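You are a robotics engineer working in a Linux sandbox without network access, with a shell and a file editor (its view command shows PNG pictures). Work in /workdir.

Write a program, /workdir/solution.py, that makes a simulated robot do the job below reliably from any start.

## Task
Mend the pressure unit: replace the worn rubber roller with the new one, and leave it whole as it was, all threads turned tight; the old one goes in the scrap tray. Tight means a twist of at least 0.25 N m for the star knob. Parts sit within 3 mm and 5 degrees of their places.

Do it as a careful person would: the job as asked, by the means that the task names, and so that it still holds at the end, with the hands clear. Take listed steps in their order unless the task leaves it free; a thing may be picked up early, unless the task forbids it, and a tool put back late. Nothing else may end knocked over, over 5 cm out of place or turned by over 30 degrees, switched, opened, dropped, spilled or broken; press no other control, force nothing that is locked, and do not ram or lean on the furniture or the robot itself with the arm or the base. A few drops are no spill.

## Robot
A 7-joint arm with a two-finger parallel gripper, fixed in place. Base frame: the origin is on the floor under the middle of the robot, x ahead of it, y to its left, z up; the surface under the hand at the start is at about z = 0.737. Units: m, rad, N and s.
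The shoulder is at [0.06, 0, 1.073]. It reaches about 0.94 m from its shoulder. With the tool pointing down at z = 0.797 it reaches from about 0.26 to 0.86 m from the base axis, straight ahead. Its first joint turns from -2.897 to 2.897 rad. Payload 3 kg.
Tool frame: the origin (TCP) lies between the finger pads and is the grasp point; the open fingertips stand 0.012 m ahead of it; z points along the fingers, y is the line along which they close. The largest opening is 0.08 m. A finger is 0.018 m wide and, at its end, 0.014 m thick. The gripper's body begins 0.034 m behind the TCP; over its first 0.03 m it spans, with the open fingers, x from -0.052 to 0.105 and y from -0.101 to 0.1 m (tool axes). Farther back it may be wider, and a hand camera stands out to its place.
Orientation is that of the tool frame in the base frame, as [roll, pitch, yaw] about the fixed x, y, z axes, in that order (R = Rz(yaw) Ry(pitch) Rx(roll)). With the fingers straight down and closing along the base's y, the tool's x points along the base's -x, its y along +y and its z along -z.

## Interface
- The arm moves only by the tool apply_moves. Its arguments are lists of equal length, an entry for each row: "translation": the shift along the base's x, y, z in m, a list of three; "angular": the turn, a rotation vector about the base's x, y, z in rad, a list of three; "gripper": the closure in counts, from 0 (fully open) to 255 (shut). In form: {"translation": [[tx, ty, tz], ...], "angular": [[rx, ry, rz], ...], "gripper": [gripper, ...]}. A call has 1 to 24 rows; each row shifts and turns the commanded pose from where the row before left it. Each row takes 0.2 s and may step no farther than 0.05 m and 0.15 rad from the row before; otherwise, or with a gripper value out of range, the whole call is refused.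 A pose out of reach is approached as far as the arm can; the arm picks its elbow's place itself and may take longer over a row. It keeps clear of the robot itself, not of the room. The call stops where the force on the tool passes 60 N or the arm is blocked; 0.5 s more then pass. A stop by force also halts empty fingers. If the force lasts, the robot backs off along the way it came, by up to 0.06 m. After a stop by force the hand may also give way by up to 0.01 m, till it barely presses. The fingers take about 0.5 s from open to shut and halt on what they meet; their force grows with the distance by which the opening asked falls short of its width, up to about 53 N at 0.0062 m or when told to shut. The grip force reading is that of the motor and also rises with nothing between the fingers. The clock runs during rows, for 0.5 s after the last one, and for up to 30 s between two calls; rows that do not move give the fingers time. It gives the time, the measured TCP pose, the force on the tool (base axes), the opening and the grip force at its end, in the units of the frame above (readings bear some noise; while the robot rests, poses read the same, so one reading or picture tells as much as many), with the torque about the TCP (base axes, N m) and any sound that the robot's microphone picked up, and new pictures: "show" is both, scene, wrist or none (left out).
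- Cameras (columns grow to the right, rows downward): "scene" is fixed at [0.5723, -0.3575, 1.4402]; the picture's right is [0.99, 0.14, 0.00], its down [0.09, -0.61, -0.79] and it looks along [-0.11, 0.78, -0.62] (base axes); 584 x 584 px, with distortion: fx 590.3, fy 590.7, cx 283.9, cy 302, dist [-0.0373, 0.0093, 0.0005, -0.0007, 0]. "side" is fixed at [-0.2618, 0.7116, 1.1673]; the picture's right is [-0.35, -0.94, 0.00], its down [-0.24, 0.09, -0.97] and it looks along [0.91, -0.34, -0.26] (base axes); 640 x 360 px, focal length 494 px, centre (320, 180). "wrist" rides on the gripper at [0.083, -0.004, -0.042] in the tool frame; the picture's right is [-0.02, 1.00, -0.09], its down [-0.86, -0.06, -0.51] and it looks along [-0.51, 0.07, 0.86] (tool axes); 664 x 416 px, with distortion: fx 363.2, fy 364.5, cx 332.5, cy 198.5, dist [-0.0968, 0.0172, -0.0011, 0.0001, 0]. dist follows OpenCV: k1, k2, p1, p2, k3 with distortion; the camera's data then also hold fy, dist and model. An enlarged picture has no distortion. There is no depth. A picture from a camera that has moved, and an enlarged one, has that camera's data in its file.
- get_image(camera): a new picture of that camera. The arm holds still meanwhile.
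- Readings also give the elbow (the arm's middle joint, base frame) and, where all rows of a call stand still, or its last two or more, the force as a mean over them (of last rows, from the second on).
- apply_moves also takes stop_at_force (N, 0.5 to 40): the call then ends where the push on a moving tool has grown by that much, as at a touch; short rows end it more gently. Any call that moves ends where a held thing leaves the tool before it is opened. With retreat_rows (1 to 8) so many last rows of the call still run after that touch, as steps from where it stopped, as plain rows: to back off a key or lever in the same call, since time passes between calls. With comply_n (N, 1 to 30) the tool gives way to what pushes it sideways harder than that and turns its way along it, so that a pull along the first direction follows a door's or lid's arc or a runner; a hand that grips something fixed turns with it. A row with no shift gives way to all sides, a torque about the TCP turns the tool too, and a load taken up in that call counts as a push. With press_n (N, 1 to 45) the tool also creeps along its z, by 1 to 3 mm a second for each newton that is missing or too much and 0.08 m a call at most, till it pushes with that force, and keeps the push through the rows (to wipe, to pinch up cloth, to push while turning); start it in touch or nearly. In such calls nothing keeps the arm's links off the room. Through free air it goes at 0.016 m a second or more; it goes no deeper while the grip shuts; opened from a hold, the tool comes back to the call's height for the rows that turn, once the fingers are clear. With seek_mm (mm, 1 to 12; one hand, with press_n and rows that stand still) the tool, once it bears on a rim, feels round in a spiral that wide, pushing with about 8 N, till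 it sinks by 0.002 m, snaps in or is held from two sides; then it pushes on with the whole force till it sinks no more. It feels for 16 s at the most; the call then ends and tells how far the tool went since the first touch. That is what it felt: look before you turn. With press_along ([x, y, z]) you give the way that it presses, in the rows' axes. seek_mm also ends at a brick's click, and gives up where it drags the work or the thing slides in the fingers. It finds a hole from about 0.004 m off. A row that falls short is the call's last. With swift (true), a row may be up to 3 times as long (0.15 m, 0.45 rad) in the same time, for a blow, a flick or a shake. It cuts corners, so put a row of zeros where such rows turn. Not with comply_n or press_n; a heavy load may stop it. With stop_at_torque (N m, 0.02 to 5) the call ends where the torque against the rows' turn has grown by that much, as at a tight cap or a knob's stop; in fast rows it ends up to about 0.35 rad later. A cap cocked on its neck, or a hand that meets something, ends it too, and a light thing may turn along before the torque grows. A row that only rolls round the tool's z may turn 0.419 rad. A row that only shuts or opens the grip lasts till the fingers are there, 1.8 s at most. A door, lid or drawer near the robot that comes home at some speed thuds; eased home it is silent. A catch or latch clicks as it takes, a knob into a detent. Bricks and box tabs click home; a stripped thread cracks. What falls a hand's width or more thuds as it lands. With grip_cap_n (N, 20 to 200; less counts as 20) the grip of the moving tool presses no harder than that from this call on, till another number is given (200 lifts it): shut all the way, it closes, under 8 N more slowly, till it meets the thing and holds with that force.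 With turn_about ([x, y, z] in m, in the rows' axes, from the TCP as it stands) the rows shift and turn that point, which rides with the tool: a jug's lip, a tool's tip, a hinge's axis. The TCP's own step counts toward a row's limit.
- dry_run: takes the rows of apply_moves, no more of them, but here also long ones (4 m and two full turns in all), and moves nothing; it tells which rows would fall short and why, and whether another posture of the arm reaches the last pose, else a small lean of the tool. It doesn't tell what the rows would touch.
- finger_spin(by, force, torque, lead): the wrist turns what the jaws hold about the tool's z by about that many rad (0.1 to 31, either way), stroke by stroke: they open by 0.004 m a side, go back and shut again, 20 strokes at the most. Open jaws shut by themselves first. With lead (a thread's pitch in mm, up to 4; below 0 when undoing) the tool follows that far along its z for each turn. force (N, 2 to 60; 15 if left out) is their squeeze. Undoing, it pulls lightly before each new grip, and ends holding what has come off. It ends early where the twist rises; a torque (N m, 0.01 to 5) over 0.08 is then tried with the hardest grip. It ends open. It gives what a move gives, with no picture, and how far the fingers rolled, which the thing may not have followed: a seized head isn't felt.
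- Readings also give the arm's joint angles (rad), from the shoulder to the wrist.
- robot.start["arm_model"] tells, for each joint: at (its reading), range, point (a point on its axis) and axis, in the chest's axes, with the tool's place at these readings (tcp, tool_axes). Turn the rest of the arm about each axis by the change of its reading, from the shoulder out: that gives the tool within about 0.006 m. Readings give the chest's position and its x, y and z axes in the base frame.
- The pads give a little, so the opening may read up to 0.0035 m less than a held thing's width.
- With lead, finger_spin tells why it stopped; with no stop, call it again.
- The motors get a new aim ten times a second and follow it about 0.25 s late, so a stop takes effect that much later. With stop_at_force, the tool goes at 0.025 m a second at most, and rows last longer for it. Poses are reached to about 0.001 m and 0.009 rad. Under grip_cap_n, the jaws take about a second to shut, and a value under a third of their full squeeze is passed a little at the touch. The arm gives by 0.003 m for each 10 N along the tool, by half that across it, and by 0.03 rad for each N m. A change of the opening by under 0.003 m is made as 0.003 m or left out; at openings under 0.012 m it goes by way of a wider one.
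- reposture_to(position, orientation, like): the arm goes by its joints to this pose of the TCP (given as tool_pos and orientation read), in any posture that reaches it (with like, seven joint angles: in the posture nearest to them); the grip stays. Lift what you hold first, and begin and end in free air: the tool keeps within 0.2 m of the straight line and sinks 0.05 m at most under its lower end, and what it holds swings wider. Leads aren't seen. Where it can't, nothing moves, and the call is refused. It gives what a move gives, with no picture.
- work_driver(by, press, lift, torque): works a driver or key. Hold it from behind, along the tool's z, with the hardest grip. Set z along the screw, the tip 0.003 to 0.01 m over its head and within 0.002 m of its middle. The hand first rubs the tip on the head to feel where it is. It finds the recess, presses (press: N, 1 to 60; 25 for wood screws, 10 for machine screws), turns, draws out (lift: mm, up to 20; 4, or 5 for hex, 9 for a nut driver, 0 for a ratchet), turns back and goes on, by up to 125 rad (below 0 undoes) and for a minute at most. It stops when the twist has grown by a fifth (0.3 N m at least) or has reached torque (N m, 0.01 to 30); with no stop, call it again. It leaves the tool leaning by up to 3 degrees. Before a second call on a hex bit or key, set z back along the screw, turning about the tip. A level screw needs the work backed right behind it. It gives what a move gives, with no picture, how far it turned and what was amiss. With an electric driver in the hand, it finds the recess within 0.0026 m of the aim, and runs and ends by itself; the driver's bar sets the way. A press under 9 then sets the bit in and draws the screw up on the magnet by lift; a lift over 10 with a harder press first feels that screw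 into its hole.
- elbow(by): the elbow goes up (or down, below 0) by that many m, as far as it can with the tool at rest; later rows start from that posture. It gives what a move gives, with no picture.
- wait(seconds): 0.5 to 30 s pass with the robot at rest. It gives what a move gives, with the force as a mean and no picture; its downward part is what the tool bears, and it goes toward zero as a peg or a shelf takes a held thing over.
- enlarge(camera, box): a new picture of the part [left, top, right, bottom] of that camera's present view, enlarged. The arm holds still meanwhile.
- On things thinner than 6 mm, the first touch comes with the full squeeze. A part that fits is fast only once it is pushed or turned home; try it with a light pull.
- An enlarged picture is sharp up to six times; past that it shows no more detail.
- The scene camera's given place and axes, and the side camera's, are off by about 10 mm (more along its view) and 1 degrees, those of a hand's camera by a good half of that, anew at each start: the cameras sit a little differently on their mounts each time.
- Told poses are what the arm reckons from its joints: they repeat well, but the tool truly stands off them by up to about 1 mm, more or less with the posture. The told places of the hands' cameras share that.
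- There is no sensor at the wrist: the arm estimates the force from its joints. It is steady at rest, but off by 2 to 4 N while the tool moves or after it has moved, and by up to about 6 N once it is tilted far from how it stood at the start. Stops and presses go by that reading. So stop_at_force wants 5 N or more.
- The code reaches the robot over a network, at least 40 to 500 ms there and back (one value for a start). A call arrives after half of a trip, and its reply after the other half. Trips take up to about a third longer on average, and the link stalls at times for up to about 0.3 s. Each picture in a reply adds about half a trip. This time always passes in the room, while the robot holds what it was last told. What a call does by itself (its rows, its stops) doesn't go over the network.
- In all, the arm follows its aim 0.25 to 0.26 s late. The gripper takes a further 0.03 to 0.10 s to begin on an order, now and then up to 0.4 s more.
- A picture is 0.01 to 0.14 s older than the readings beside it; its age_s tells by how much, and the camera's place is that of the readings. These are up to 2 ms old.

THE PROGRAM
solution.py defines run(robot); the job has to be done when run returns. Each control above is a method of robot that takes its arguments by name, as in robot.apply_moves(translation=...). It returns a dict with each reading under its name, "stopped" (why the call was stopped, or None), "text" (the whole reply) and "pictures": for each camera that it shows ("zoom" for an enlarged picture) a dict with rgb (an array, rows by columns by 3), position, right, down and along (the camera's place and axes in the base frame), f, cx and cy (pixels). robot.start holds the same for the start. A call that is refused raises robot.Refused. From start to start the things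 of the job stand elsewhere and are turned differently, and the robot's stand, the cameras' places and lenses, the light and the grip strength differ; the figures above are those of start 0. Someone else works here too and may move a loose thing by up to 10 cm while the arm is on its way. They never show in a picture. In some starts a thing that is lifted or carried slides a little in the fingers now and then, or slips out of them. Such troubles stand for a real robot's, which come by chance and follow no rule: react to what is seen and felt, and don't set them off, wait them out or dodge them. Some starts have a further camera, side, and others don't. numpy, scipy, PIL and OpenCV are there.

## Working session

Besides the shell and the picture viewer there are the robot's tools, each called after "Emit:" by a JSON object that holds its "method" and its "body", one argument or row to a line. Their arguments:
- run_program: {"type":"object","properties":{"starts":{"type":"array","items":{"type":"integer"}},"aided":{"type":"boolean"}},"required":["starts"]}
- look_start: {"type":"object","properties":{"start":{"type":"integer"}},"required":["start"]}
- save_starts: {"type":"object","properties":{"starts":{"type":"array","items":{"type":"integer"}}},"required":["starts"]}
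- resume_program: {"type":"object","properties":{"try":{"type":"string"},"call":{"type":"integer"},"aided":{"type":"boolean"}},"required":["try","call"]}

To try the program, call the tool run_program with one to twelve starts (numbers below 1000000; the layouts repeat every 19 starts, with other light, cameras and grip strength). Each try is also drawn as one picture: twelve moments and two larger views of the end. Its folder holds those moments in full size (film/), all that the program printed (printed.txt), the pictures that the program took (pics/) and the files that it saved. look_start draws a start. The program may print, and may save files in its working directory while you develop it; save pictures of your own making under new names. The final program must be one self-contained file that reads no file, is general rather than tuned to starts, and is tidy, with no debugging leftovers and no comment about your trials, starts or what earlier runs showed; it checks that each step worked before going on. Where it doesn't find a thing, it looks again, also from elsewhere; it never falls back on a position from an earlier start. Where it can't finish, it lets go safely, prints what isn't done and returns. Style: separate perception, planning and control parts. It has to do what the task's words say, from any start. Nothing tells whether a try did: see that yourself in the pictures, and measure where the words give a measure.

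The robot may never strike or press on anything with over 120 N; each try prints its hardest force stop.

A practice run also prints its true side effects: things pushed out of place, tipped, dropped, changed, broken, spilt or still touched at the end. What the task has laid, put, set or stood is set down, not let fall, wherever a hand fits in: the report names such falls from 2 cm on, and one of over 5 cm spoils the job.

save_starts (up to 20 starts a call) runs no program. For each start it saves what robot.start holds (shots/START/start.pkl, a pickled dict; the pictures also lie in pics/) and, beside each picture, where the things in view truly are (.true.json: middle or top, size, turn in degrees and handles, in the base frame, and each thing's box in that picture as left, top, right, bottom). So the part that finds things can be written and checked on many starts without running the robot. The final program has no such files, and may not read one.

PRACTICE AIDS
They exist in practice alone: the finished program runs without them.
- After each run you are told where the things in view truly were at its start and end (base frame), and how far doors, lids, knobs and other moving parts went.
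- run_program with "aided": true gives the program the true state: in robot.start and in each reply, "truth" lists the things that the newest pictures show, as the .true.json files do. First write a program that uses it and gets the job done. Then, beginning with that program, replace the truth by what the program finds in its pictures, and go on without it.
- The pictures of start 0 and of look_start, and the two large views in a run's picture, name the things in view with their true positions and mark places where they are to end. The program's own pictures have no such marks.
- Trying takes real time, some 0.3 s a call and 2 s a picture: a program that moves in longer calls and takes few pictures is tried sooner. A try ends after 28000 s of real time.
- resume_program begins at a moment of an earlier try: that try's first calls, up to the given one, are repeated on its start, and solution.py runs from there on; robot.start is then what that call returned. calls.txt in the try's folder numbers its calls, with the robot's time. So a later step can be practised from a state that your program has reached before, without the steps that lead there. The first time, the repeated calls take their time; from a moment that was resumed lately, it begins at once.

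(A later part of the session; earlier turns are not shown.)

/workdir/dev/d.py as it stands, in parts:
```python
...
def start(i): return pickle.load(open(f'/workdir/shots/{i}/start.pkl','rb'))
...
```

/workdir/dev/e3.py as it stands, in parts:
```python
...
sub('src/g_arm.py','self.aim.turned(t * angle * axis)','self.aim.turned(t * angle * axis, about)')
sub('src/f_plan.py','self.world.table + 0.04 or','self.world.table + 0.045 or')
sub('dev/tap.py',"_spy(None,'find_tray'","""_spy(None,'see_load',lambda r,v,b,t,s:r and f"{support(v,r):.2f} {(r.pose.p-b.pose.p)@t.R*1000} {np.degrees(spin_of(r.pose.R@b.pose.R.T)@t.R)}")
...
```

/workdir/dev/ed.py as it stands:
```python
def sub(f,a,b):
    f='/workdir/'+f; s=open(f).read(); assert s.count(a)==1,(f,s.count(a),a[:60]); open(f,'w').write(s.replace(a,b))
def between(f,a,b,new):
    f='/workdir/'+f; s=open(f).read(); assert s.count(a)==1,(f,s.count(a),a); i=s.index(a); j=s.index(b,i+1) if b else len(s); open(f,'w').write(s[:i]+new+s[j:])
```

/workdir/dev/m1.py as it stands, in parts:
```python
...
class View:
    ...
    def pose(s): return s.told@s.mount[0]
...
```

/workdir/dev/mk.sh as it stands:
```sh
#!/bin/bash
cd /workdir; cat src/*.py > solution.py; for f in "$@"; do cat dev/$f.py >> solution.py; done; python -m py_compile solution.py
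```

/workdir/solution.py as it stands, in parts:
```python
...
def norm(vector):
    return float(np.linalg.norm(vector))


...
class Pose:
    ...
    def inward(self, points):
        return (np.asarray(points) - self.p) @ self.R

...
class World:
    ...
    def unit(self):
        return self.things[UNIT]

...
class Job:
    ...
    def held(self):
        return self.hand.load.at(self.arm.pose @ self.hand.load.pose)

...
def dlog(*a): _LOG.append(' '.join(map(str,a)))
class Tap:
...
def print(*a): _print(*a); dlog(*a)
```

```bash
            fingers = Body(finger_shape(round(self.opening(name) / MM)), pose)
            options.append((10 * abs(pitch) + 10 * abs(pose.R[2, 1]),
                            pose.shifted(max(0.0, self.world.table + 2.5 * MM - fingers.foot) * Z)))
        return self.easiest(name, options)

    def holding(self, *places):
        """The easiest tool pose that stands the held part at one of these places, as upright as may be."""
        name, load = self.hand.holds, self.hand.load
        askew = np.arctan2(load.pose.R[0, 2], -load.pose.R[2, 2])
        slacks = np.linspace(0, askew, 1 + int(abs(askew) / 0.1))
        options = []
        for place, turn, slack in product(places, [0] if PARTS[name].long else ALL_ROUND, slacks):
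            tool = place.turned(turn * Z) @ load.pose.inverse()
            tool = self.reach.leaned(tool.turned(-slack * tool.R[:, 1]))
            part = load.at(tool @ load.pose)
            options.append((10 * part.tilt, tool.shifted((place.p[2] - part.foot) * Z)))
        return self.easiest(name, options)

''')
sub(P,'WIDE_OPEN = 0.08\n','WIDE_OPEN = 0.08\nALL_ROUND = np.arange(24) * np.pi / 12\n')
between(P,'    def scrap_place(','    def raised_clear','''    def scrap_places(self):
        """Places on the tray's floor, from its middle outward."""
        tray = self.world.things[TRAY]
        leeway = (tray.shape.corners.max(0)[:2] - 0.042).clip(0)
        return [tray.pose @ Pose(at_height(leeway * spot, TRAY_WALL * MM), np.eye(3)) for spot in product((0, -1, 1), repeat=2)]

''')
between(P,'    def route(',None,'''    def track(self, start, goal):
        """The corners of the way across the table. A load goes round the front of the unit rather than over it."""
        if not self.hand.load:
            return np.array([start.p, goal.p])
        unit = self.world.unit
        ends = unit.pose.inward([start.p, goal.p])
        overhang = np.abs(unit.pose.inward(start.outward(self.hand.load.corners)) - ends[0]).max(0)
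        zone = (unit.shape.corners.max(0) * unit.scale + overhang + 0.03)[:2]
        lane = ends * [1, 0, 1] + np.sign(unit.pose.inward(self.reach.shoulder)[1]) * (zone[1] + 0.01) * Y

        def exposure(corners):
            points, length = along_track(corners, np.linspace(0, 1, 100))
            return length * (1 + 3 * np.all(np.abs(points[:, :2]) < zone, axis=1).mean())

        tracks = [np.array([ends[0], *via, ends[1]]) for via in ([], lane[:1], lane[1:], lane)]
        return unit.pose.outward(min(tracks, key=exposure))

    def route(self, start, goal, opening):
        """Waypoints up, across and down to the goal. A load travels no higher than it has to."""
        turn = wrap(self.reach.bearing(goal.p) - self.reach.bearing(start.p)) + self.reach.twist(start) - self.reach.twist(goal)
        leans = [spin_of(tool_pose(pose.p, pose.yaw).R.T @ pose.R) for pose in (start, goal)]
        height = min(start.p[2], goal.p[2]) if self.hand.load else max(start.p[2], goal.p[2])
        track = self.track(start.lifted_to(height), goal.lifted_to(height))
        count = max(along_track(track, [0])[1] / 0.03, np.hypot(turn, norm(leans[1] - leans[0])) / 0.14)
        shares = np.linspace(0, 1, 2 + int(count))
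        steps = [self.raised_clear(tool_pose(point, start.yaw + t * turn) @ ORIGIN.turned((1 - t) * leans[0] + t * leans[1]), opening)
                 for t, point in zip(shares, along_track(track, shares)[0])]
        heights = [step.p[2] for step in steps]
        return [step.lifted_to(max(heights[max(k - 1, 0):k + 2])) for k, step in enumerate(steps)] + [goal]


''')
sub('src/b_geom.py','''@dataclass(frozen=True, eq=False)
class Pose:''','''def along_track(corners, shares):
    """The points at these shares of the way through the corners, and the way's length."""
    marks = np.r_[0, np.cumsum(np.linalg.norm(np.diff(corners, axis=0), axis=1))]
    return np.column_stack([np.interp(np.multiply(shares, marks[-1]), marks, values) for values in corners.T]), marks[-1]


@dataclass(frozen=True, eq=False)
class Pose:''')
E
python e4.py; cat > ../src/h_job.py <<'E'
# ====================================================================== the job

STROKE = 4.2                        # one turn of the wrist, well inside its range
LEAD = 1.25 * MM / (2 * np.pi)      # a knob's rise for each radian
BRACE = 6 * MM                      # the arm's give under the push that keeps the unit from turning
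TIGHT = 0.45                        # the twist aimed at, in N m; the margin over 0.25 covers the reading's error
HOME = 2.5 * MM                     # a part that is nearer than this to its seat is on it


class Job:
    def __init__(self, robot):
        self.robot, self.arm, self.world, self.reach = robot, Arm(robot), World(), Reach(robot.start)
        self.view = View(robot.start["pictures"]["wrist"])
        self.mount, self.table_tone = ORIGIN, None
        self.hand = Hand(self.arm.pose.inverse() @ self.view.pose)
        self.plan = Planner(self.world, self.hand, self.reach)

    # ---- getting about and looking

    @property
    def jaws(self):
        return self.arm.width if self.hand.load else max(self.arm.width, self.arm.opening)

    def travel(self, goal):
        stopped = self.arm.move(*self.plan.route(self.arm.aim, goal, self.jaws), stride=0.03 if self.hand.load else 0.045)
        self.check_hold()
        if stopped:
            raise Trouble("the arm was stopped on its way")

    def look(self, viewpoint=None):
        if viewpoint:
            self.travel(viewpoint)
        picture = self.arm.picture()
        self.view = View(picture, self.mount, self.hand.bodies(self.arm.pose, self.arm.width)[1:2], self.table_tone)
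        self.check_hold()
        if self.hand.holds:
            self.check_load()
            self.view.cover.append(self.held)
        return self.view

    def unit_guesses(self):
        """Where to look for the unit: where the fixed cameras see it, then all round the robot."""
        bearings = self.reach.bearing(self.arm.pose.p) + np.array(sorted(np.arange(-1.5, 1.6, 0.1), key=abs))
        ring = np.array([at_height(self.reach.shoulder + 0.62 * level(bearing), self.world.table) for bearing in bearings])
        for camera in ("scene", "side"):
            if camera in self.robot.start["pictures"]:
                view = View(self.robot.start["pictures"][camera])
                ahead = ring[np.argmin(np.linalg.norm(view.project(ring) - view.centre, axis=1))]
                unit = self.world.spot_unit(view, ahead, 0.6)
                if unit:
                    yield unit.pose.p
        yield from ring[np.round((bearings - bearings[0]) / 0.1) % 5 == 0]

    def survey(self):
        """Find the unit, calibrate the wrist camera on it and map what stands around it."""
        world = self.world
        self.mount = ORIGIN
        for guess in self.unit_guesses():
            unit = world.spot_unit(self.look(self.plan.viewpoint(guess + 0.05 * Z, 0.42)), guess, 0.25)
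            if unit:
                break
        else:
            raise Trouble("the unit is nowhere to be seen")
        world.things[UNIT], self.table_tone = unit, self.view.middle_tone
        views, sightings = [self.view], [unit]
        for twist, pitch in ((0.9, -0.2), (0, 0.15), (0, -0.4), (-1.1, -0.3), (-2.1, -0.1), (-2.9, -0.2)):
            view = self.look(self.plan.viewpoint(unit.middle, 0.25, twist, pitch))
            found = search(view, unit, 0.04, 0, ways=ANY_WAY)
            if found and found[0][0] > world.SURE:
                views, sightings = views + [view], sightings + [found[0][1]]
        if len(views) < 5:
            raise Trouble("the unit could not be measured")
        self.mount, world.things[UNIT] = calibrate(views, sightings, unit)
        self.hand.camera = self.arm.pose.inverse() @ self.view.told @ self.mount
        world.table = world.unit.foot
        world.read_build(views)
        for along in (-0.22, 0.22):
            views.append(self.look(self.plan.viewpoint(world.unit.pose.outward([along, -0.08, 0]), 0.44)))
        overviews = [views[0], *views[-2:]]
        world.seek_leaflet(overviews, self.reach.bearing(world.unit.pose.p))
        for view in overviews:
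            world.note_bare(view)
        for name in (NEW, TRAY):
            if not any(world.seek(name, view, world.unit.pose.p, 0.5) for view in reversed(overviews)):
                self.find(name)

    def find(self, name):
        """Look for a thing that isn't where it was: first from here, then from above, then farther afield."""
        world = self.world
        last = at_height(world.things.get(name, world.unit).middle, world.table)
        fallen = name in world.lost
        if not fallen and world.seek(name, self.view, last, 0.13):
            return
        afield = [last + 0.22 * level(world.unit.pose.yaw + side * np.pi / 3) for side in (0, 5, 4, 3, 2, 1)]
        for target, twists in [(last, (0, -1.5, -2.9, 1.1))] + [(place, (0, -1.5)) for place in afield]:
            views = []
            for twist in twists:
                views.append(self.look(self.plan.viewpoint(target + 0.03 * Z, 0.3, twist)))
                if ((not fallen and world.seek(name, self.view, target, 0.3))
                        or (name in PARTS and len(views) > 1 and world.seek_fallen(name, views, target, 0.17))):
                    world.lost.discard(name)
                    return
        raise Trouble(f"the {name} is nowhere to be seen")

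    def sight(self, name, working_pose, seat=None):
        """Look closely at a thing, or one seat of the unit, from near where the hand is to work on it."""
        if name in self.world.lost:
            self.find(name)
        for _ in range(3):
            before = self.world.things[name]
            target = self.world.seated(seat) if seat else before
            view = self.look(self.plan.close_viewpoint(working_pose(), self.jaws, target, self.world.besides(name), self.view))
            followed = self.world.follow(name, view)
            if not followed:
                print(f"The {name} isn't seen where it was; looking for it.")
                self.find(name)
            if norm(self.world.things[name].middle - before.middle) < (0.015 if followed else 0.003):
                return
        raise Trouble(f"the {name} could not be seen clearly")

    # ---- taking and leaving parts

    @property
    def held(self):
        return self.hand.load.at(self.arm.pose @ self.hand.load.pose)

    def shut_on(self, name):
        self.arm.grip(0)
        if not -4 * MM < self.arm.width - PARTS[name].width * self.world.mm < 2.5 * MM:
            raise Trouble(f"the fingers missed the {name}")

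    def let_go(self):
        body = self.held
        self.arm.grip(self.plan.opening(self.hand.holds))
        self.hand.holds = self.hand.load = None
        return body

    def check_hold(self):
        name = self.hand.holds
        if name and self.arm.width < 0.4 * PARTS[name].width * self.world.mm:
            self.world.lose(name, self.held)
            self.hand.holds = self.hand.load = None
            raise Trouble(f"the {name} slipped out of the fingers")

    def check_load(self):
        """See in the latest picture whether the held part has slid in the fingers."""
        before = self.held
        seen = see_load(self.view, self.hand.holds, before, self.arm.pose)
        if seen:
            slid = norm((seen.middle - before.middle) @ self.arm.pose.R * [1, 0, 1])
            pivoted = norm(seen.pose.R[:, 2] - before.pose.R[:, 2]) * before.size / 2
            if max(slid, pivoted) > 1.5 * MM:
                self.hand.take(self.hand.holds, seen, self.arm.pose)

    def height_over(self, z):
        """How high the held part is over this level. If it seems high, look whether it has only slid."""
        self.check_hold()
        if self.held.foot - z > HOME:
            self.look()
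        return self.held.foot - z

    def close_on(self, name, grasp, body):
        arm, across = self.arm, grasp.R[:, 1]
        arm.opening = self.plan.opening(name)
        self.travel(grasp.shifted((max(body.top - grasp.p[2], 0) + FINGERTIP + 6 * MM) * normalised(Z - across[2] * across)))
        if arm.move(grasp, stride=5 * MM, stop_at_force=10) and norm(arm.pose.p - grasp.p) > 2.5 * MM:
            raise Trouble(f"the fingers met something at the {name}")
        arm.settle(grasp, 0.5 * MM, 0.1 if PARTS[name].long else 0.03)
        self.shut_on(name)

    def pick(self, name):
        """Take a part from the table or off the unit, unless it is in the hand already."""
        world = self.world
        if self.hand.holds == name:
            return
        if name in world.fitted and name in KNOBS:
            body = self.unscrew(name)
        else:
            self.sight(UNIT if name in world.fitted else name, lambda: self.plan.grasp(name, world.body(name)))
            body = world.body(name)
            self.close_on(name, self.plan.grasp(name, body), body)
        self.hand.take(name, body, self.arm.pose)
        world.remove(name)
        if body.gap(world.unit, 0.01) < 0.01:
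            self.draw_off(name)

    def draw_off(self, name):
        """Ease the held part up till it is clear of the pins."""
        world = self.world
        on_pin = norm((self.held.middle - world.seated(name).middle)[:2]) < self.held.size / 4
        clear = world.table + PARTS[name].entry * world.mm + 4 * MM if on_pin else self.held.foot + 0.02
        for force in (10, 12, 16, 20):
            self.arm.rise(max(clear + 3 * MM - self.held.foot, MM), stride=5 * MM, stop_at_force=force)
            self.check_hold()
            if self.held.foot > clear:
                return
            self.arm.wiggle(0.004 if PARTS[name].long else 0.15)
        world.lose(name, self.let_go())
        if on_pin and name in KNOBS:
            world.add(name)
        raise Trouble(f"the {name} sticks on the unit")

    def put_down(self, *places):
        """Lower the held part till it is felt to stand at one of these places, and only then let go."""
        arm, name, floor = self.arm, self.hand.holds, places[0].p[2]
        self.look(self.plan.raised_clear(self.plan.holding(*places), self.jaws))
        for force in (7, 10):
            arm.rise(floor - self.held.foot - 7 * MM, stride=5 * MM, stop_at_force=force)
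            height = self.height_over(floor)
            if height < HOME:
                break
        if abs(height) > 6 * MM:
            raise Blocked(f"the {name} found no footing")
        body = self.let_go()
        self.world.things[name] = body.at(Pose(at_height(body.pose.p, floor), spin(body.pose.yaw * Z)))
        if body.tilt > 0.5:
            self.world.lose(name, body)
        arm.rise(0.04, stride=0.02)

    # ---- pins and threads

    def lower_onto_pin(self, name, home):
        """Bring the held part over its pin and ease it down till it meets something."""
        arm, part = self.arm, PARTS[name]
        over = home.shifted(((part.entry - part.seat) * self.world.mm + 7 * MM) * Z)
        self.travel(over.shifted(5 * MM * Z))
        arm.settle(over, lever=0.1 if part.long else 0.03)
        self.check_hold()
        arm.rise(home.p[2] - arm.pose.p[2] - 5 * MM, stride=4 * MM, stop_at_force=10)
        self.check_hold()

    def slide_home(self, name):
        """Slide the held part down its pins, stirring it wherever it catches; tells whether it got home."""
        arm, world = self.arm, self.world
        self.sight(UNIT, lambda: self.plan.holding(world.seated(name).pose))
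        self.lower_onto_pin(name, self.plan.holding(world.seated(name).pose))
        seat = world.seated(name).foot
        for radius in (0.7 * MM, 0.7 * MM, 1.5 * MM, 2.2 * MM):
            if self.height_over(seat) < HOME:
                break
            arm.wiggle(0.006 if PARTS[name].long else 0.15, radius, press_n=8)
            self.check_hold()
            arm.rise(seat - self.held.foot - 5 * MM, stride=4 * MM, stop_at_force=10)
        return self.height_over(seat) < HOME

    def stroke_start(self, point, direction):
        """The tool over a knob, wound up for a stroke counter-clockwise (1) or clockwise (-1)."""
        return tool_pose(point, self.reach.yaw_for(point, self.reach.middle_twist + direction * STROKE / 2))

    def stroke_left(self, direction):
        return STROKE / 2 + direction * (self.reach.twist(self.arm.aim) - self.reach.middle_twist)

    def sight_seat(self, name):
        self.sight(UNIT, lambda: self.plan.above(self.world.seated(name)), seat=name)

    def measure(self, name):
        """How high above its seat a part is seen on its pin. If it isn't there, it counts as lost."""
        world = self.world
        self.sight_seat(name)
        height = world.height_on_pin(name, self.view)
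        for twist in (-0.8, -2.5):
            if height is None and world.follow(UNIT, self.look(self.plan.viewpoint(world.seated(name).middle, 0.2, twist))):
                height = world.height_on_pin(name, self.view)
        if height is None:
            world.lose(name, world.seated(name))
            raise Trouble(f"the {name} isn't seen on the unit")
        return height

    def grip_knob(self, name, direction):
        """Look at a knob on its stud and close the fingers on it; gives its height above its seat."""
        height = self.measure(name)
        seated = self.world.seated(name)
        knob = seated.at(seated.pose.shifted(height * Z))
        self.close_on(name, self.stroke_start(knob.pose.p + PARTS[name].grip * self.world.mm * Z, direction), knob)
        return height

    def regrip(self, name, point, direction):
        arm, start = self.arm, self.stroke_start(point, direction)
        arm.grip(self.plan.opening(name), arm.aim.lifted_to(arm.pose.p[2]))
        arm.turn(self.reach.twist(arm.aim) - self.reach.twist(start))
        arm.settle(start, 0.7 * MM)
        self.shut_on(name)

    def unscrew(self, name):
        """Turn a knob till a light pull lifts it; gives it as it then is, in the fingers."""
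        arm, world = self.arm, self.world
        height = self.grip_knob(name, 1)
        seated, grip = world.seated(name), arm.pose.p - height * Z
        arm.rise(-BRACE)
        arm.turn(0.6, swing=0.1)
        arm.rise(BRACE)
        for _ in range(16):
            stroke = self.stroke_left(1)
            if arm.turn(stroke, stroke * LEAD, stop_at_torque=0.5):
                raise Trouble(f"the {name} doesn't turn freely")
            height, before = min(height + stroke * LEAD, THREAD * world.mm), arm.pose.p
            if height > THREAD * world.mm - 2.5 * MM:
                arm.rise(4 * MM, stride=MM, stop_at_force=6)
                if arm.pose.p[2] > before[2] + 3 * MM:
                    return seated.at(seated.pose.shifted(at_height(arm.pose.p - grip, height + arm.pose.p[2] - before[2])))
            self.regrip(name, grip + height * Z, 1)
        raise Trouble(f"the {name} doesn't come off")

    def start_thread(self, name):
        """Set the held knob on its stud and turn it under a light push; tells whether it dropped to the thread."""
        arm, world = self.arm, self.world
        self.sight_seat(name)
        stud = self.stroke_start(world.seated(name).pose.p, -1)
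        self.lower_onto_pin(name, stud.shifted(-stud.R @ self.hand.load.pose.p))
        for radius in (0, 0.8 * MM, 1.8 * MM):
            if radius:
                arm.wiggle(0, radius, press_n=8)
            arm.turn(-STROKE / 3, swing=0.14, about=self.held.pose.p, press_n=7, stop_at_torque=0.5)
            if self.height_over(stud.p[2] + THREAD * world.mm - 0.7 * MM) < HOME:
                return True
        return False

    def tighten(self, name):
        """Run a knob down its thread, slowly near the seat, pushing the unit onto the table all the while."""
        arm = self.arm
        height = self.grip_knob(name, -1)
        grip = arm.pose.p - height * Z
        while height > -2.5 * MM:
            if self.stroke_left(-1) < 0.3:
                self.regrip(name, grip + max(height, 0) * Z, -1)
            wrist, free_run = arm.wrist, (height - 0.8 * MM) / LEAD
            stroke, swing = (min(self.stroke_left(-1), free_run), 0.4) if free_run > 0.5 else (self.stroke_left(-1), 0.06)
            arm.move(arm.aim.lifted_to(grip[2] + max(height, 0) - BRACE))
            if arm.turn(-stroke, -stroke * LEAD, swing, stop_at_torque=0.35) and self.nip_up():
                arm.grip(self.plan.opening(name), arm.aim.lifted_to(arm.pose.p[2]))
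                arm.rise(0.04, stride=0.02)
                return
            height -= max(arm.wrist - wrist, 0.1) * LEAD
        raise Trouble(f"the {name} doesn't come tight")

    def nip_up(self):
        """Turn the gripped knob on in small steps, weighing the twist after each; tells whether it came tight."""
        arm, width, readings, snug = self.arm, self.arm.width, [], 0
        arm.rise(-BRACE)
        while self.stroke_left(-1) > -0.25:
            arm.turn(-0.03, swing=0.03)
            readings.append(arm.torque)
            twist = sum(readings[-4:]) / 4
            snug += twist > 0.3
            if twist > TIGHT or snug > 8 or (snug and arm.width > width + MM):
                return True
            if len(readings) >= 6 and twist < 0.05:
                break
        return False

    # ---- the steps

    def set_aside(self, name):
        self.pick(name)
        self.put_down(self.plan.parking(self.held))

    def scrap(self, name):
        world = self.world
        if name in world.lost:
            self.find(name)
        if not world.in_tray(name):
            self.pick(name)
            self.sight(TRAY, lambda: self.plan.holding(*self.plan.scrap_places()))
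            self.put_down(*self.plan.scrap_places())
        self.sight(name, lambda: self.plan.above(world.things[name]))
        if not world.follow(TRAY, self.view):
            self.find(TRAY)
        if not world.in_tray(name):
            raise Trouble(f"the {name} isn't in the {TRAY}")

    def refit(self, name):
        world = self.world
        if name not in world.fitted:
            self.pick(name)
            for _ in range(4):
                if np.pi - self.hand.load.tilt > (0.05 if name in KNOBS else 0.1):
                    self.set_aside(name)
                    self.pick(name)
            if not (self.start_thread(name) if name in KNOBS else self.slide_home(name)):
                self.draw_off(name)
                self.set_aside(name)
                raise Trouble(f"the {name} didn't go onto the unit")
            self.let_go()
            world.add(name)
            self.arm.rise(0.04, stride=0.02)
        if name in KNOBS:
            self.tighten(name)
        if self.measure(name) > HOME:
            if name not in KNOBS:
                world.lose(name, world.seated(name))
            raise Trouble(f"the {name} isn't down on its seat")

    def recover(self, trouble):
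        """Back away from a trouble; where something was in the way, see again where the loose things are."""
        arm = self.arm
        if not self.hand.holds and arm.width > 0.01:
            arm.grip(max(arm.opening, min(arm.width + PLAY, WIDE_OPEN) if arm.opening == 0 else 0))
        arm.move(self.plan.raised_clear(arm.pose, self.jaws), stride=5 * MM, stop_at_force=20)
        if not self.hand.holds:
            arm.grip(WIDE_OPEN)
        self.check_hold()
        if isinstance(trouble, Blocked):
            for name in set(self.world.things) - {LEAFLET} - self.world.lost:
                if not self.world.follow(name, self.look(self.plan.viewpoint(self.world.things[name].middle, 0.3))):
                    self.find(name)

    def persist(self, step, *arguments):
        trouble = None
        for _ in range(6):
            try:
                if trouble:
                    print(f"Trying again, as {trouble}.")
                    self.recover(trouble)
                return step(*arguments)
            except (Trouble, self.robot.Refused) as latest:
                trouble = latest
        raise Trouble(trouble)

    def withdraw(self):
        """Set down whatever is still held and lift the open hand clear of everything."""
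        arm = self.arm
        if self.hand.holds:
            with suppress(Trouble):
                self.put_down(self.plan.parking(self.held))
        if self.hand.holds:
            arm.rise(self.world.table - self.held.foot - 5 * MM, stride=5 * MM, stop_at_force=8)
            self.let_go()
        self.recover(None)
        arm.move(self.plan.raised_clear(arm.pose, WIDE_OPEN, margin=0.12))


def run(robot):
    job = Job(robot)
    steps = [("find the things", job.survey)]
    steps += [(f"take off the {name}", job.set_aside, name) for name in (*KNOBS, GUARD, BRIDGE, COLLAR)]
    steps += [(f"put the {WORN} in the {TRAY}", job.scrap, WORN)]
    steps += [(f"fit the {name}", job.refit, name) for name in (NEW, COLLAR, BRIDGE, GUARD, *KNOBS)]
    steps += [(f"see that the {WORN} is still in the {TRAY}", job.scrap, WORN)]
    try:
        while steps:
            job.persist(*steps[0][1:])
            steps.pop(0)
        print("The unit is mended.")
    except Trouble as trouble:
        print(f"Giving up, as {trouble}. Not done: {'; '.join(step[0] for step in steps)}.")
    job.withdraw()


E
cat > e5.py <<'E'
from ed import *
V,W,P,A,J=('src/'+n+'.py' for n in('d_view','e_world','f_plan','g_arm','h_job'))
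sub('src/a_head.py','from dataclasses','from contextlib import suppress\nfrom dataclasses')
open('/workdir/src/a_head.py','a').write('''class Blocked(Trouble):
    """The hand met something where nothing was known to be."""


''')
between(W,'    def set_fitted(','    def seated(','''    def set_fitted(self, fitted):
        self.fitted = frozenset(fitted)
        self.things[UNIT] = replace(self.unit, shape=unit_shape(self.axle, self.fitted))

    def remove(self, name):
        """Note that a part is neither on the unit nor on the table."""
        self.set_fitted(self.fitted - {name})
        self.things.pop(name, None)
        self.lost.discard(name)

    def add(self, name):
        """Note that a part is on the unit."""
        self.remove(name)
        self.set_fitted(self.fitted | {name})

    def lose(self, name, body):
        """Note that a part was last known as this body and has to be searched for."""
        self.remove(name)
        self.things[name] = body
        self.lost.add(name)

''')
sub(P,'    def viewpoint(','''    def above(self, body):
        """The tool on top of a body, with the camera on the robot's side."""
        return tool_pose(at_height(body.middle, body.top), self.reach.yaw_for(body.middle, 0))

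    def viewpoint(''')
between(A,'    def wiggle(','    def picture','''    def wiggle(self, angle, radius=0.7 * MM, **options):
        """Stir the tool round a tiny circle, rocking it about the vertical."""
        phases = np.arange(1, 13) * np.pi / 3
        steps = [self.aim.shifted(radius * level(phase)).turned(angle * np.sin(phase / 2) * Z) for phase in phases]
        return self.move(*steps, self.aim, **options)

    def grip(self, opening, *poses):
        """Set the fingers' opening, going through these poses meanwhile."""
        self.opening = opening
        self.move(*poses, rest=2)

''')
T='dev/tap.py'
sub(T,"def __init__(s,r): s.r=r; s.start=r.start","def __init__(s,r): s.r=r; s.start=r.start; s.Refused=r.Refused")
sub(T,"lambda r,v,b,t,s:","lambda r,v,n,b,t:")
sub(T,"lambda r,w,n,v,q,b:","lambda r,w,n,v,q,b,*e:")
between(T,"_spy(Job,'lower_onto_pin'","_persist=","""_spy(Job,'height_over',lambda r,j,z:f"{r*1000:.1f}")
_spy(World,'seek_fallen',lambda r,w,n,*a:f"{n} {r} {w.things[n].middle*1000} {_b(w.things[n])} TRUE {[(t['centre'],t['tilt']) for t in _S['truth'] if n.split()[-1] in t['name'] and 'steel' not in t['name'] and t['name'][:6]!='roller']}")
""")
between(T,"def _per(","Job.persist=_per","""def _per(j,step,*a):
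    dlog('==',step.__name__,*a,'call',_S['n'],'t',round(j.arm.reply['clock'])); _pk.dump(_state(j),open(f"state{_S['n']}.pkl",'wb')); return _persist(j,step,*a)
""")
sub(T,"_spy(None,'search'","#_spy(None,'search'")
sub(T,"[-1500:]","[-700:]")
E
python e5.py; cat > t13.py <<'E'
from t10 import *
for i in (2,3,9,12):
    v,w,h,p=job(f'013_start{i}',18,i); r=p.reach; t=time.time()
    b=w.body(WORN); g=p.grasp(WORN,b); t1=time.time(); h.take(WORN,b,g); w.remove(WORN)
    tool=p.holding(*p.scrap_places()); t2=time.time()
    R=p.route(g.shifted(.07*Z),p.raised_clear(tool,.05),.05)
    print(i,w.things[TRAY].pose.inward(tool.p)*1000,np.arccos(-tool.R[2,2]).round(2),p.strain(tool,WORN).round(2),round(t1-t,1),round(t2-t1,1),round(time.time()-t2,1))
print(np.array([w.unit.pose.inward(q.p)*1000 for q in R]).round().T)
# tipped parts
v,w,h,p=job('013_start1',8,1)
for n,tip in((KNOBS[0],1.15),(KNOBS[0],np.pi/2),(KNOBS[0],np.pi),(COLLAR,np.pi/2),(WORN,np.pi/2)):
  out=[]
  for yaw in np.arange(6):
    h.holds=h.load=None
    b=Body(PARTS[n].shape,Pose(w.unit.pose.outward([-.2,-.08,0]),spin(yaw*Z)@spin(tip*X)),w.unit.scale).resting_on(w.table)
    try:
        g=p.grasp(n,b); h.take(n,b,g); pl=p.parking(b); t=p.holding(pl)
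        out.append(np.degrees([np.arccos(-g.R[2,2]),np.arccos(-t.R[2,2]),h.load.at(t@h.load.pose).tilt]).round())
    except Trouble as e: out.append(str(e))
  print(n,round(tip,2),*out)
for s,k in((4,9),(5,36),(12,9),(1,36),(5,19),(4,19),(5,22),(5,28),(5,25),(1,32),(6,24),(9,11),(5,13),(1,28)):
    v=load(f'013_start{s}',k); t=time.time(); b=see_load(v,v.holds,v.held,v.tool)
    print(s,k,v.holds,b and (round(support(v,b),2),(b.middle-v.held.middle)@v.tool.R*1000,np.degrees(spin_of(b.pose.R@v.held.pose.R.T)@v.tool.R)[1].round(1)),round(time.time()-t,1))
E
python t13.py
```

```text
2 [-0.   26.16 40.65] 0.2 0.6 0.1 0.1 0.0
3 [-13.4  -0.   40.5] 0.12 0.0 0.0 0.0 0.0
9 [-9.79  0.   42.19] 0.22 0.12 0.0 0.1 0.0
12 [-0.   -9.11 38.56] 0.1 0.07 0.0 0.0 0.0
[[ -49.  -49.  -49.  -49.  -44.  -15.   14.   44.   73.  103.  132.  161.  191.  220.  250.  279.  309.  328.  328.  328.  328.]
 [   0.  -29.  -59.  -88. -113. -113. -113. -113. -113. -113. -113. -113. -113. -113. -113. -113. -113. -103.  -74.  -44.  -44.]
 [ 144.  144.  134.  114.   84.   84.   84.   84.   84.   84.   94.   94.   94.   94.   94.   89.   84.   89.   89.   89.   84.]]
first star knob 1.15 [39. 20.  7.] [24. 45.  0.] [21. 19. 26.] [32. 24. 12.] [39. 20.  7.] [39. 20.  7.]
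first star knob 1.57 [45. 19. 26.] [23. 42. 30.] [18. 24. 48.] [31. 25. 38.] [45. 19. 26.] [45. 19. 26.]
first star knob 3.14 [ 45.  23. 112.] [ 45.  23. 112.] [ 45.  23. 112.] [ 45.  23. 112.] [ 45.  18. 117.] [ 45.  18. 117.]
collar 1.57 [45. 19. 26.] [23. 42. 30.] [18. 18. 54.] [31. 25. 38.] [45. 19. 26.] [45. 19. 26.]
worn roller 1.57 [45. 26. 19.] [23. 42. 30.] [ 9. 29. 52.] [ 9. 29. 52.] [45. 26. 19.] [45. 26. 19.]
4 9 first star knob (0.83, array([ 0.13, -0.41, -1.4 ]), np.float64(-0.4)) 0.2
5 36 first star knob (0.58, array([-0.06, -0.1 ,  2.04]), np.float64(0.2)) 0.2
12 9 first star knob (0.73, array([ 0.14,  0.42, -0.2 ]), np.float64(-0.4)) 0.2
1 36 first star knob (0.92, array([ 0.07, -0.19,  0.39]), np.float64(-0.3)) 0.1
5 19 worn roller (0.63, array([ 0.1 , -0.58,  1.64]), np.float64(-0.3)) 0.1
4 19 worn roller (0.83, array([-0.03, -0.36,  1.69]), np.float64(0.1)) 0.1
5 22 new roller (1.0, array([ 0.36, -0.84,  0.27]), np.float64(-0.9)) 0.1
5 28 bridge plate (0.82, array([ 0.02, -0.89, -0.37]), np.float64(-0.4)) 0.1
5 25 collar (0.86, array([ 0.04, -0.84, -0.37]), np.float64(-0.2)) 0.1
1 32 finger guard (0.9, array([-0.02, -0.04,  6.25]), np.float64(0.1)) 0.1
6 24 new roller (0.88, array([-0.09, -0.48,  4.27]), np.float64(0.1)) 0.1
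9 11 second star knob (0.73, array([ 0.09, -0.03,  2.76]), np.float64(-0.4)) 0.2
5 13 finger guard (1.0, array([ 0.07, -0.71,  0.04]), np.float64(-0.5)) 0.1
1 28 bridge plate (0.76, array([ 0.1 , -0.19,  2.62]), np.float64(-0.1)) 0.1/workdir/build.py:998: RuntimeWarning: invalid value encountered in arccos
  lean = np.arccos(min(1.0, -pose.R[2, 2]))
```

```bash
cd /workdir/dev && python - <<'E'
from ed import *
sub('src/f_plan.py','np.arccos(min(1.0, -pose.R[2, 2]))','np.arccos(np.clip(-pose.R[2, 2], -1, 1))')
E
cat > drop.py <<'E'

# ---- emulated drops for practice
_RATE=0.012
_get=Tap.__getattr__
def _getd(s,name):
    call=_get(s,name)
    if name!='apply_moves': return call
    if 'rng' not in _S:
        _S['rng']=np.random.default_rng(int(s.start['pictures']['wrist']['rgb'].sum())); _S['on']=_S['rng'].random()<0.6; print('drops',_S['on'])
    def g(**kw):
        j=_S['job']; T=np.array(kw['translation'])
        if _S['on'] and j.hand.holds and j.arm.opening==0 and 'press_n' not in kw and _S.get('drops',0)<5:
            hit=np.flatnonzero((np.linalg.norm(T,axis=1)>0.002)&(_S['rng'].random(len(T))<_RATE))
            if len(hit):
                k=int(hit[0]); n=min(k+2,len(T)); _S['drops']=_S.get('drops',0)+1
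                o=int(255*(1-(j.arm.width+0.006)/0.08))
                r=call(**{**kw,'translation':kw['translation'][:n],'angular':kw['angular'][:n],'gripper':[255]*k+[o]*(n-k)})
                dlog('DROP',j.hand.holds,j.world.unit.pose.inward(j.held.middle)*1000)
                r=call(translation=[[0,0,0.01]]*3+[[0,0,0]]*2,angular=[[0,0,0]]*5,gripper=[o]*3+[255]*2)
                return {**r,'stopped':'emulated slip'}
        return call(**kw)
    return g
Tap.__getattr__=_getd
E
cd .. && dev/mk.sh tap drop && python -m pyflakes solution.py 2>/dev/null | head
```

```text
(no output)
```

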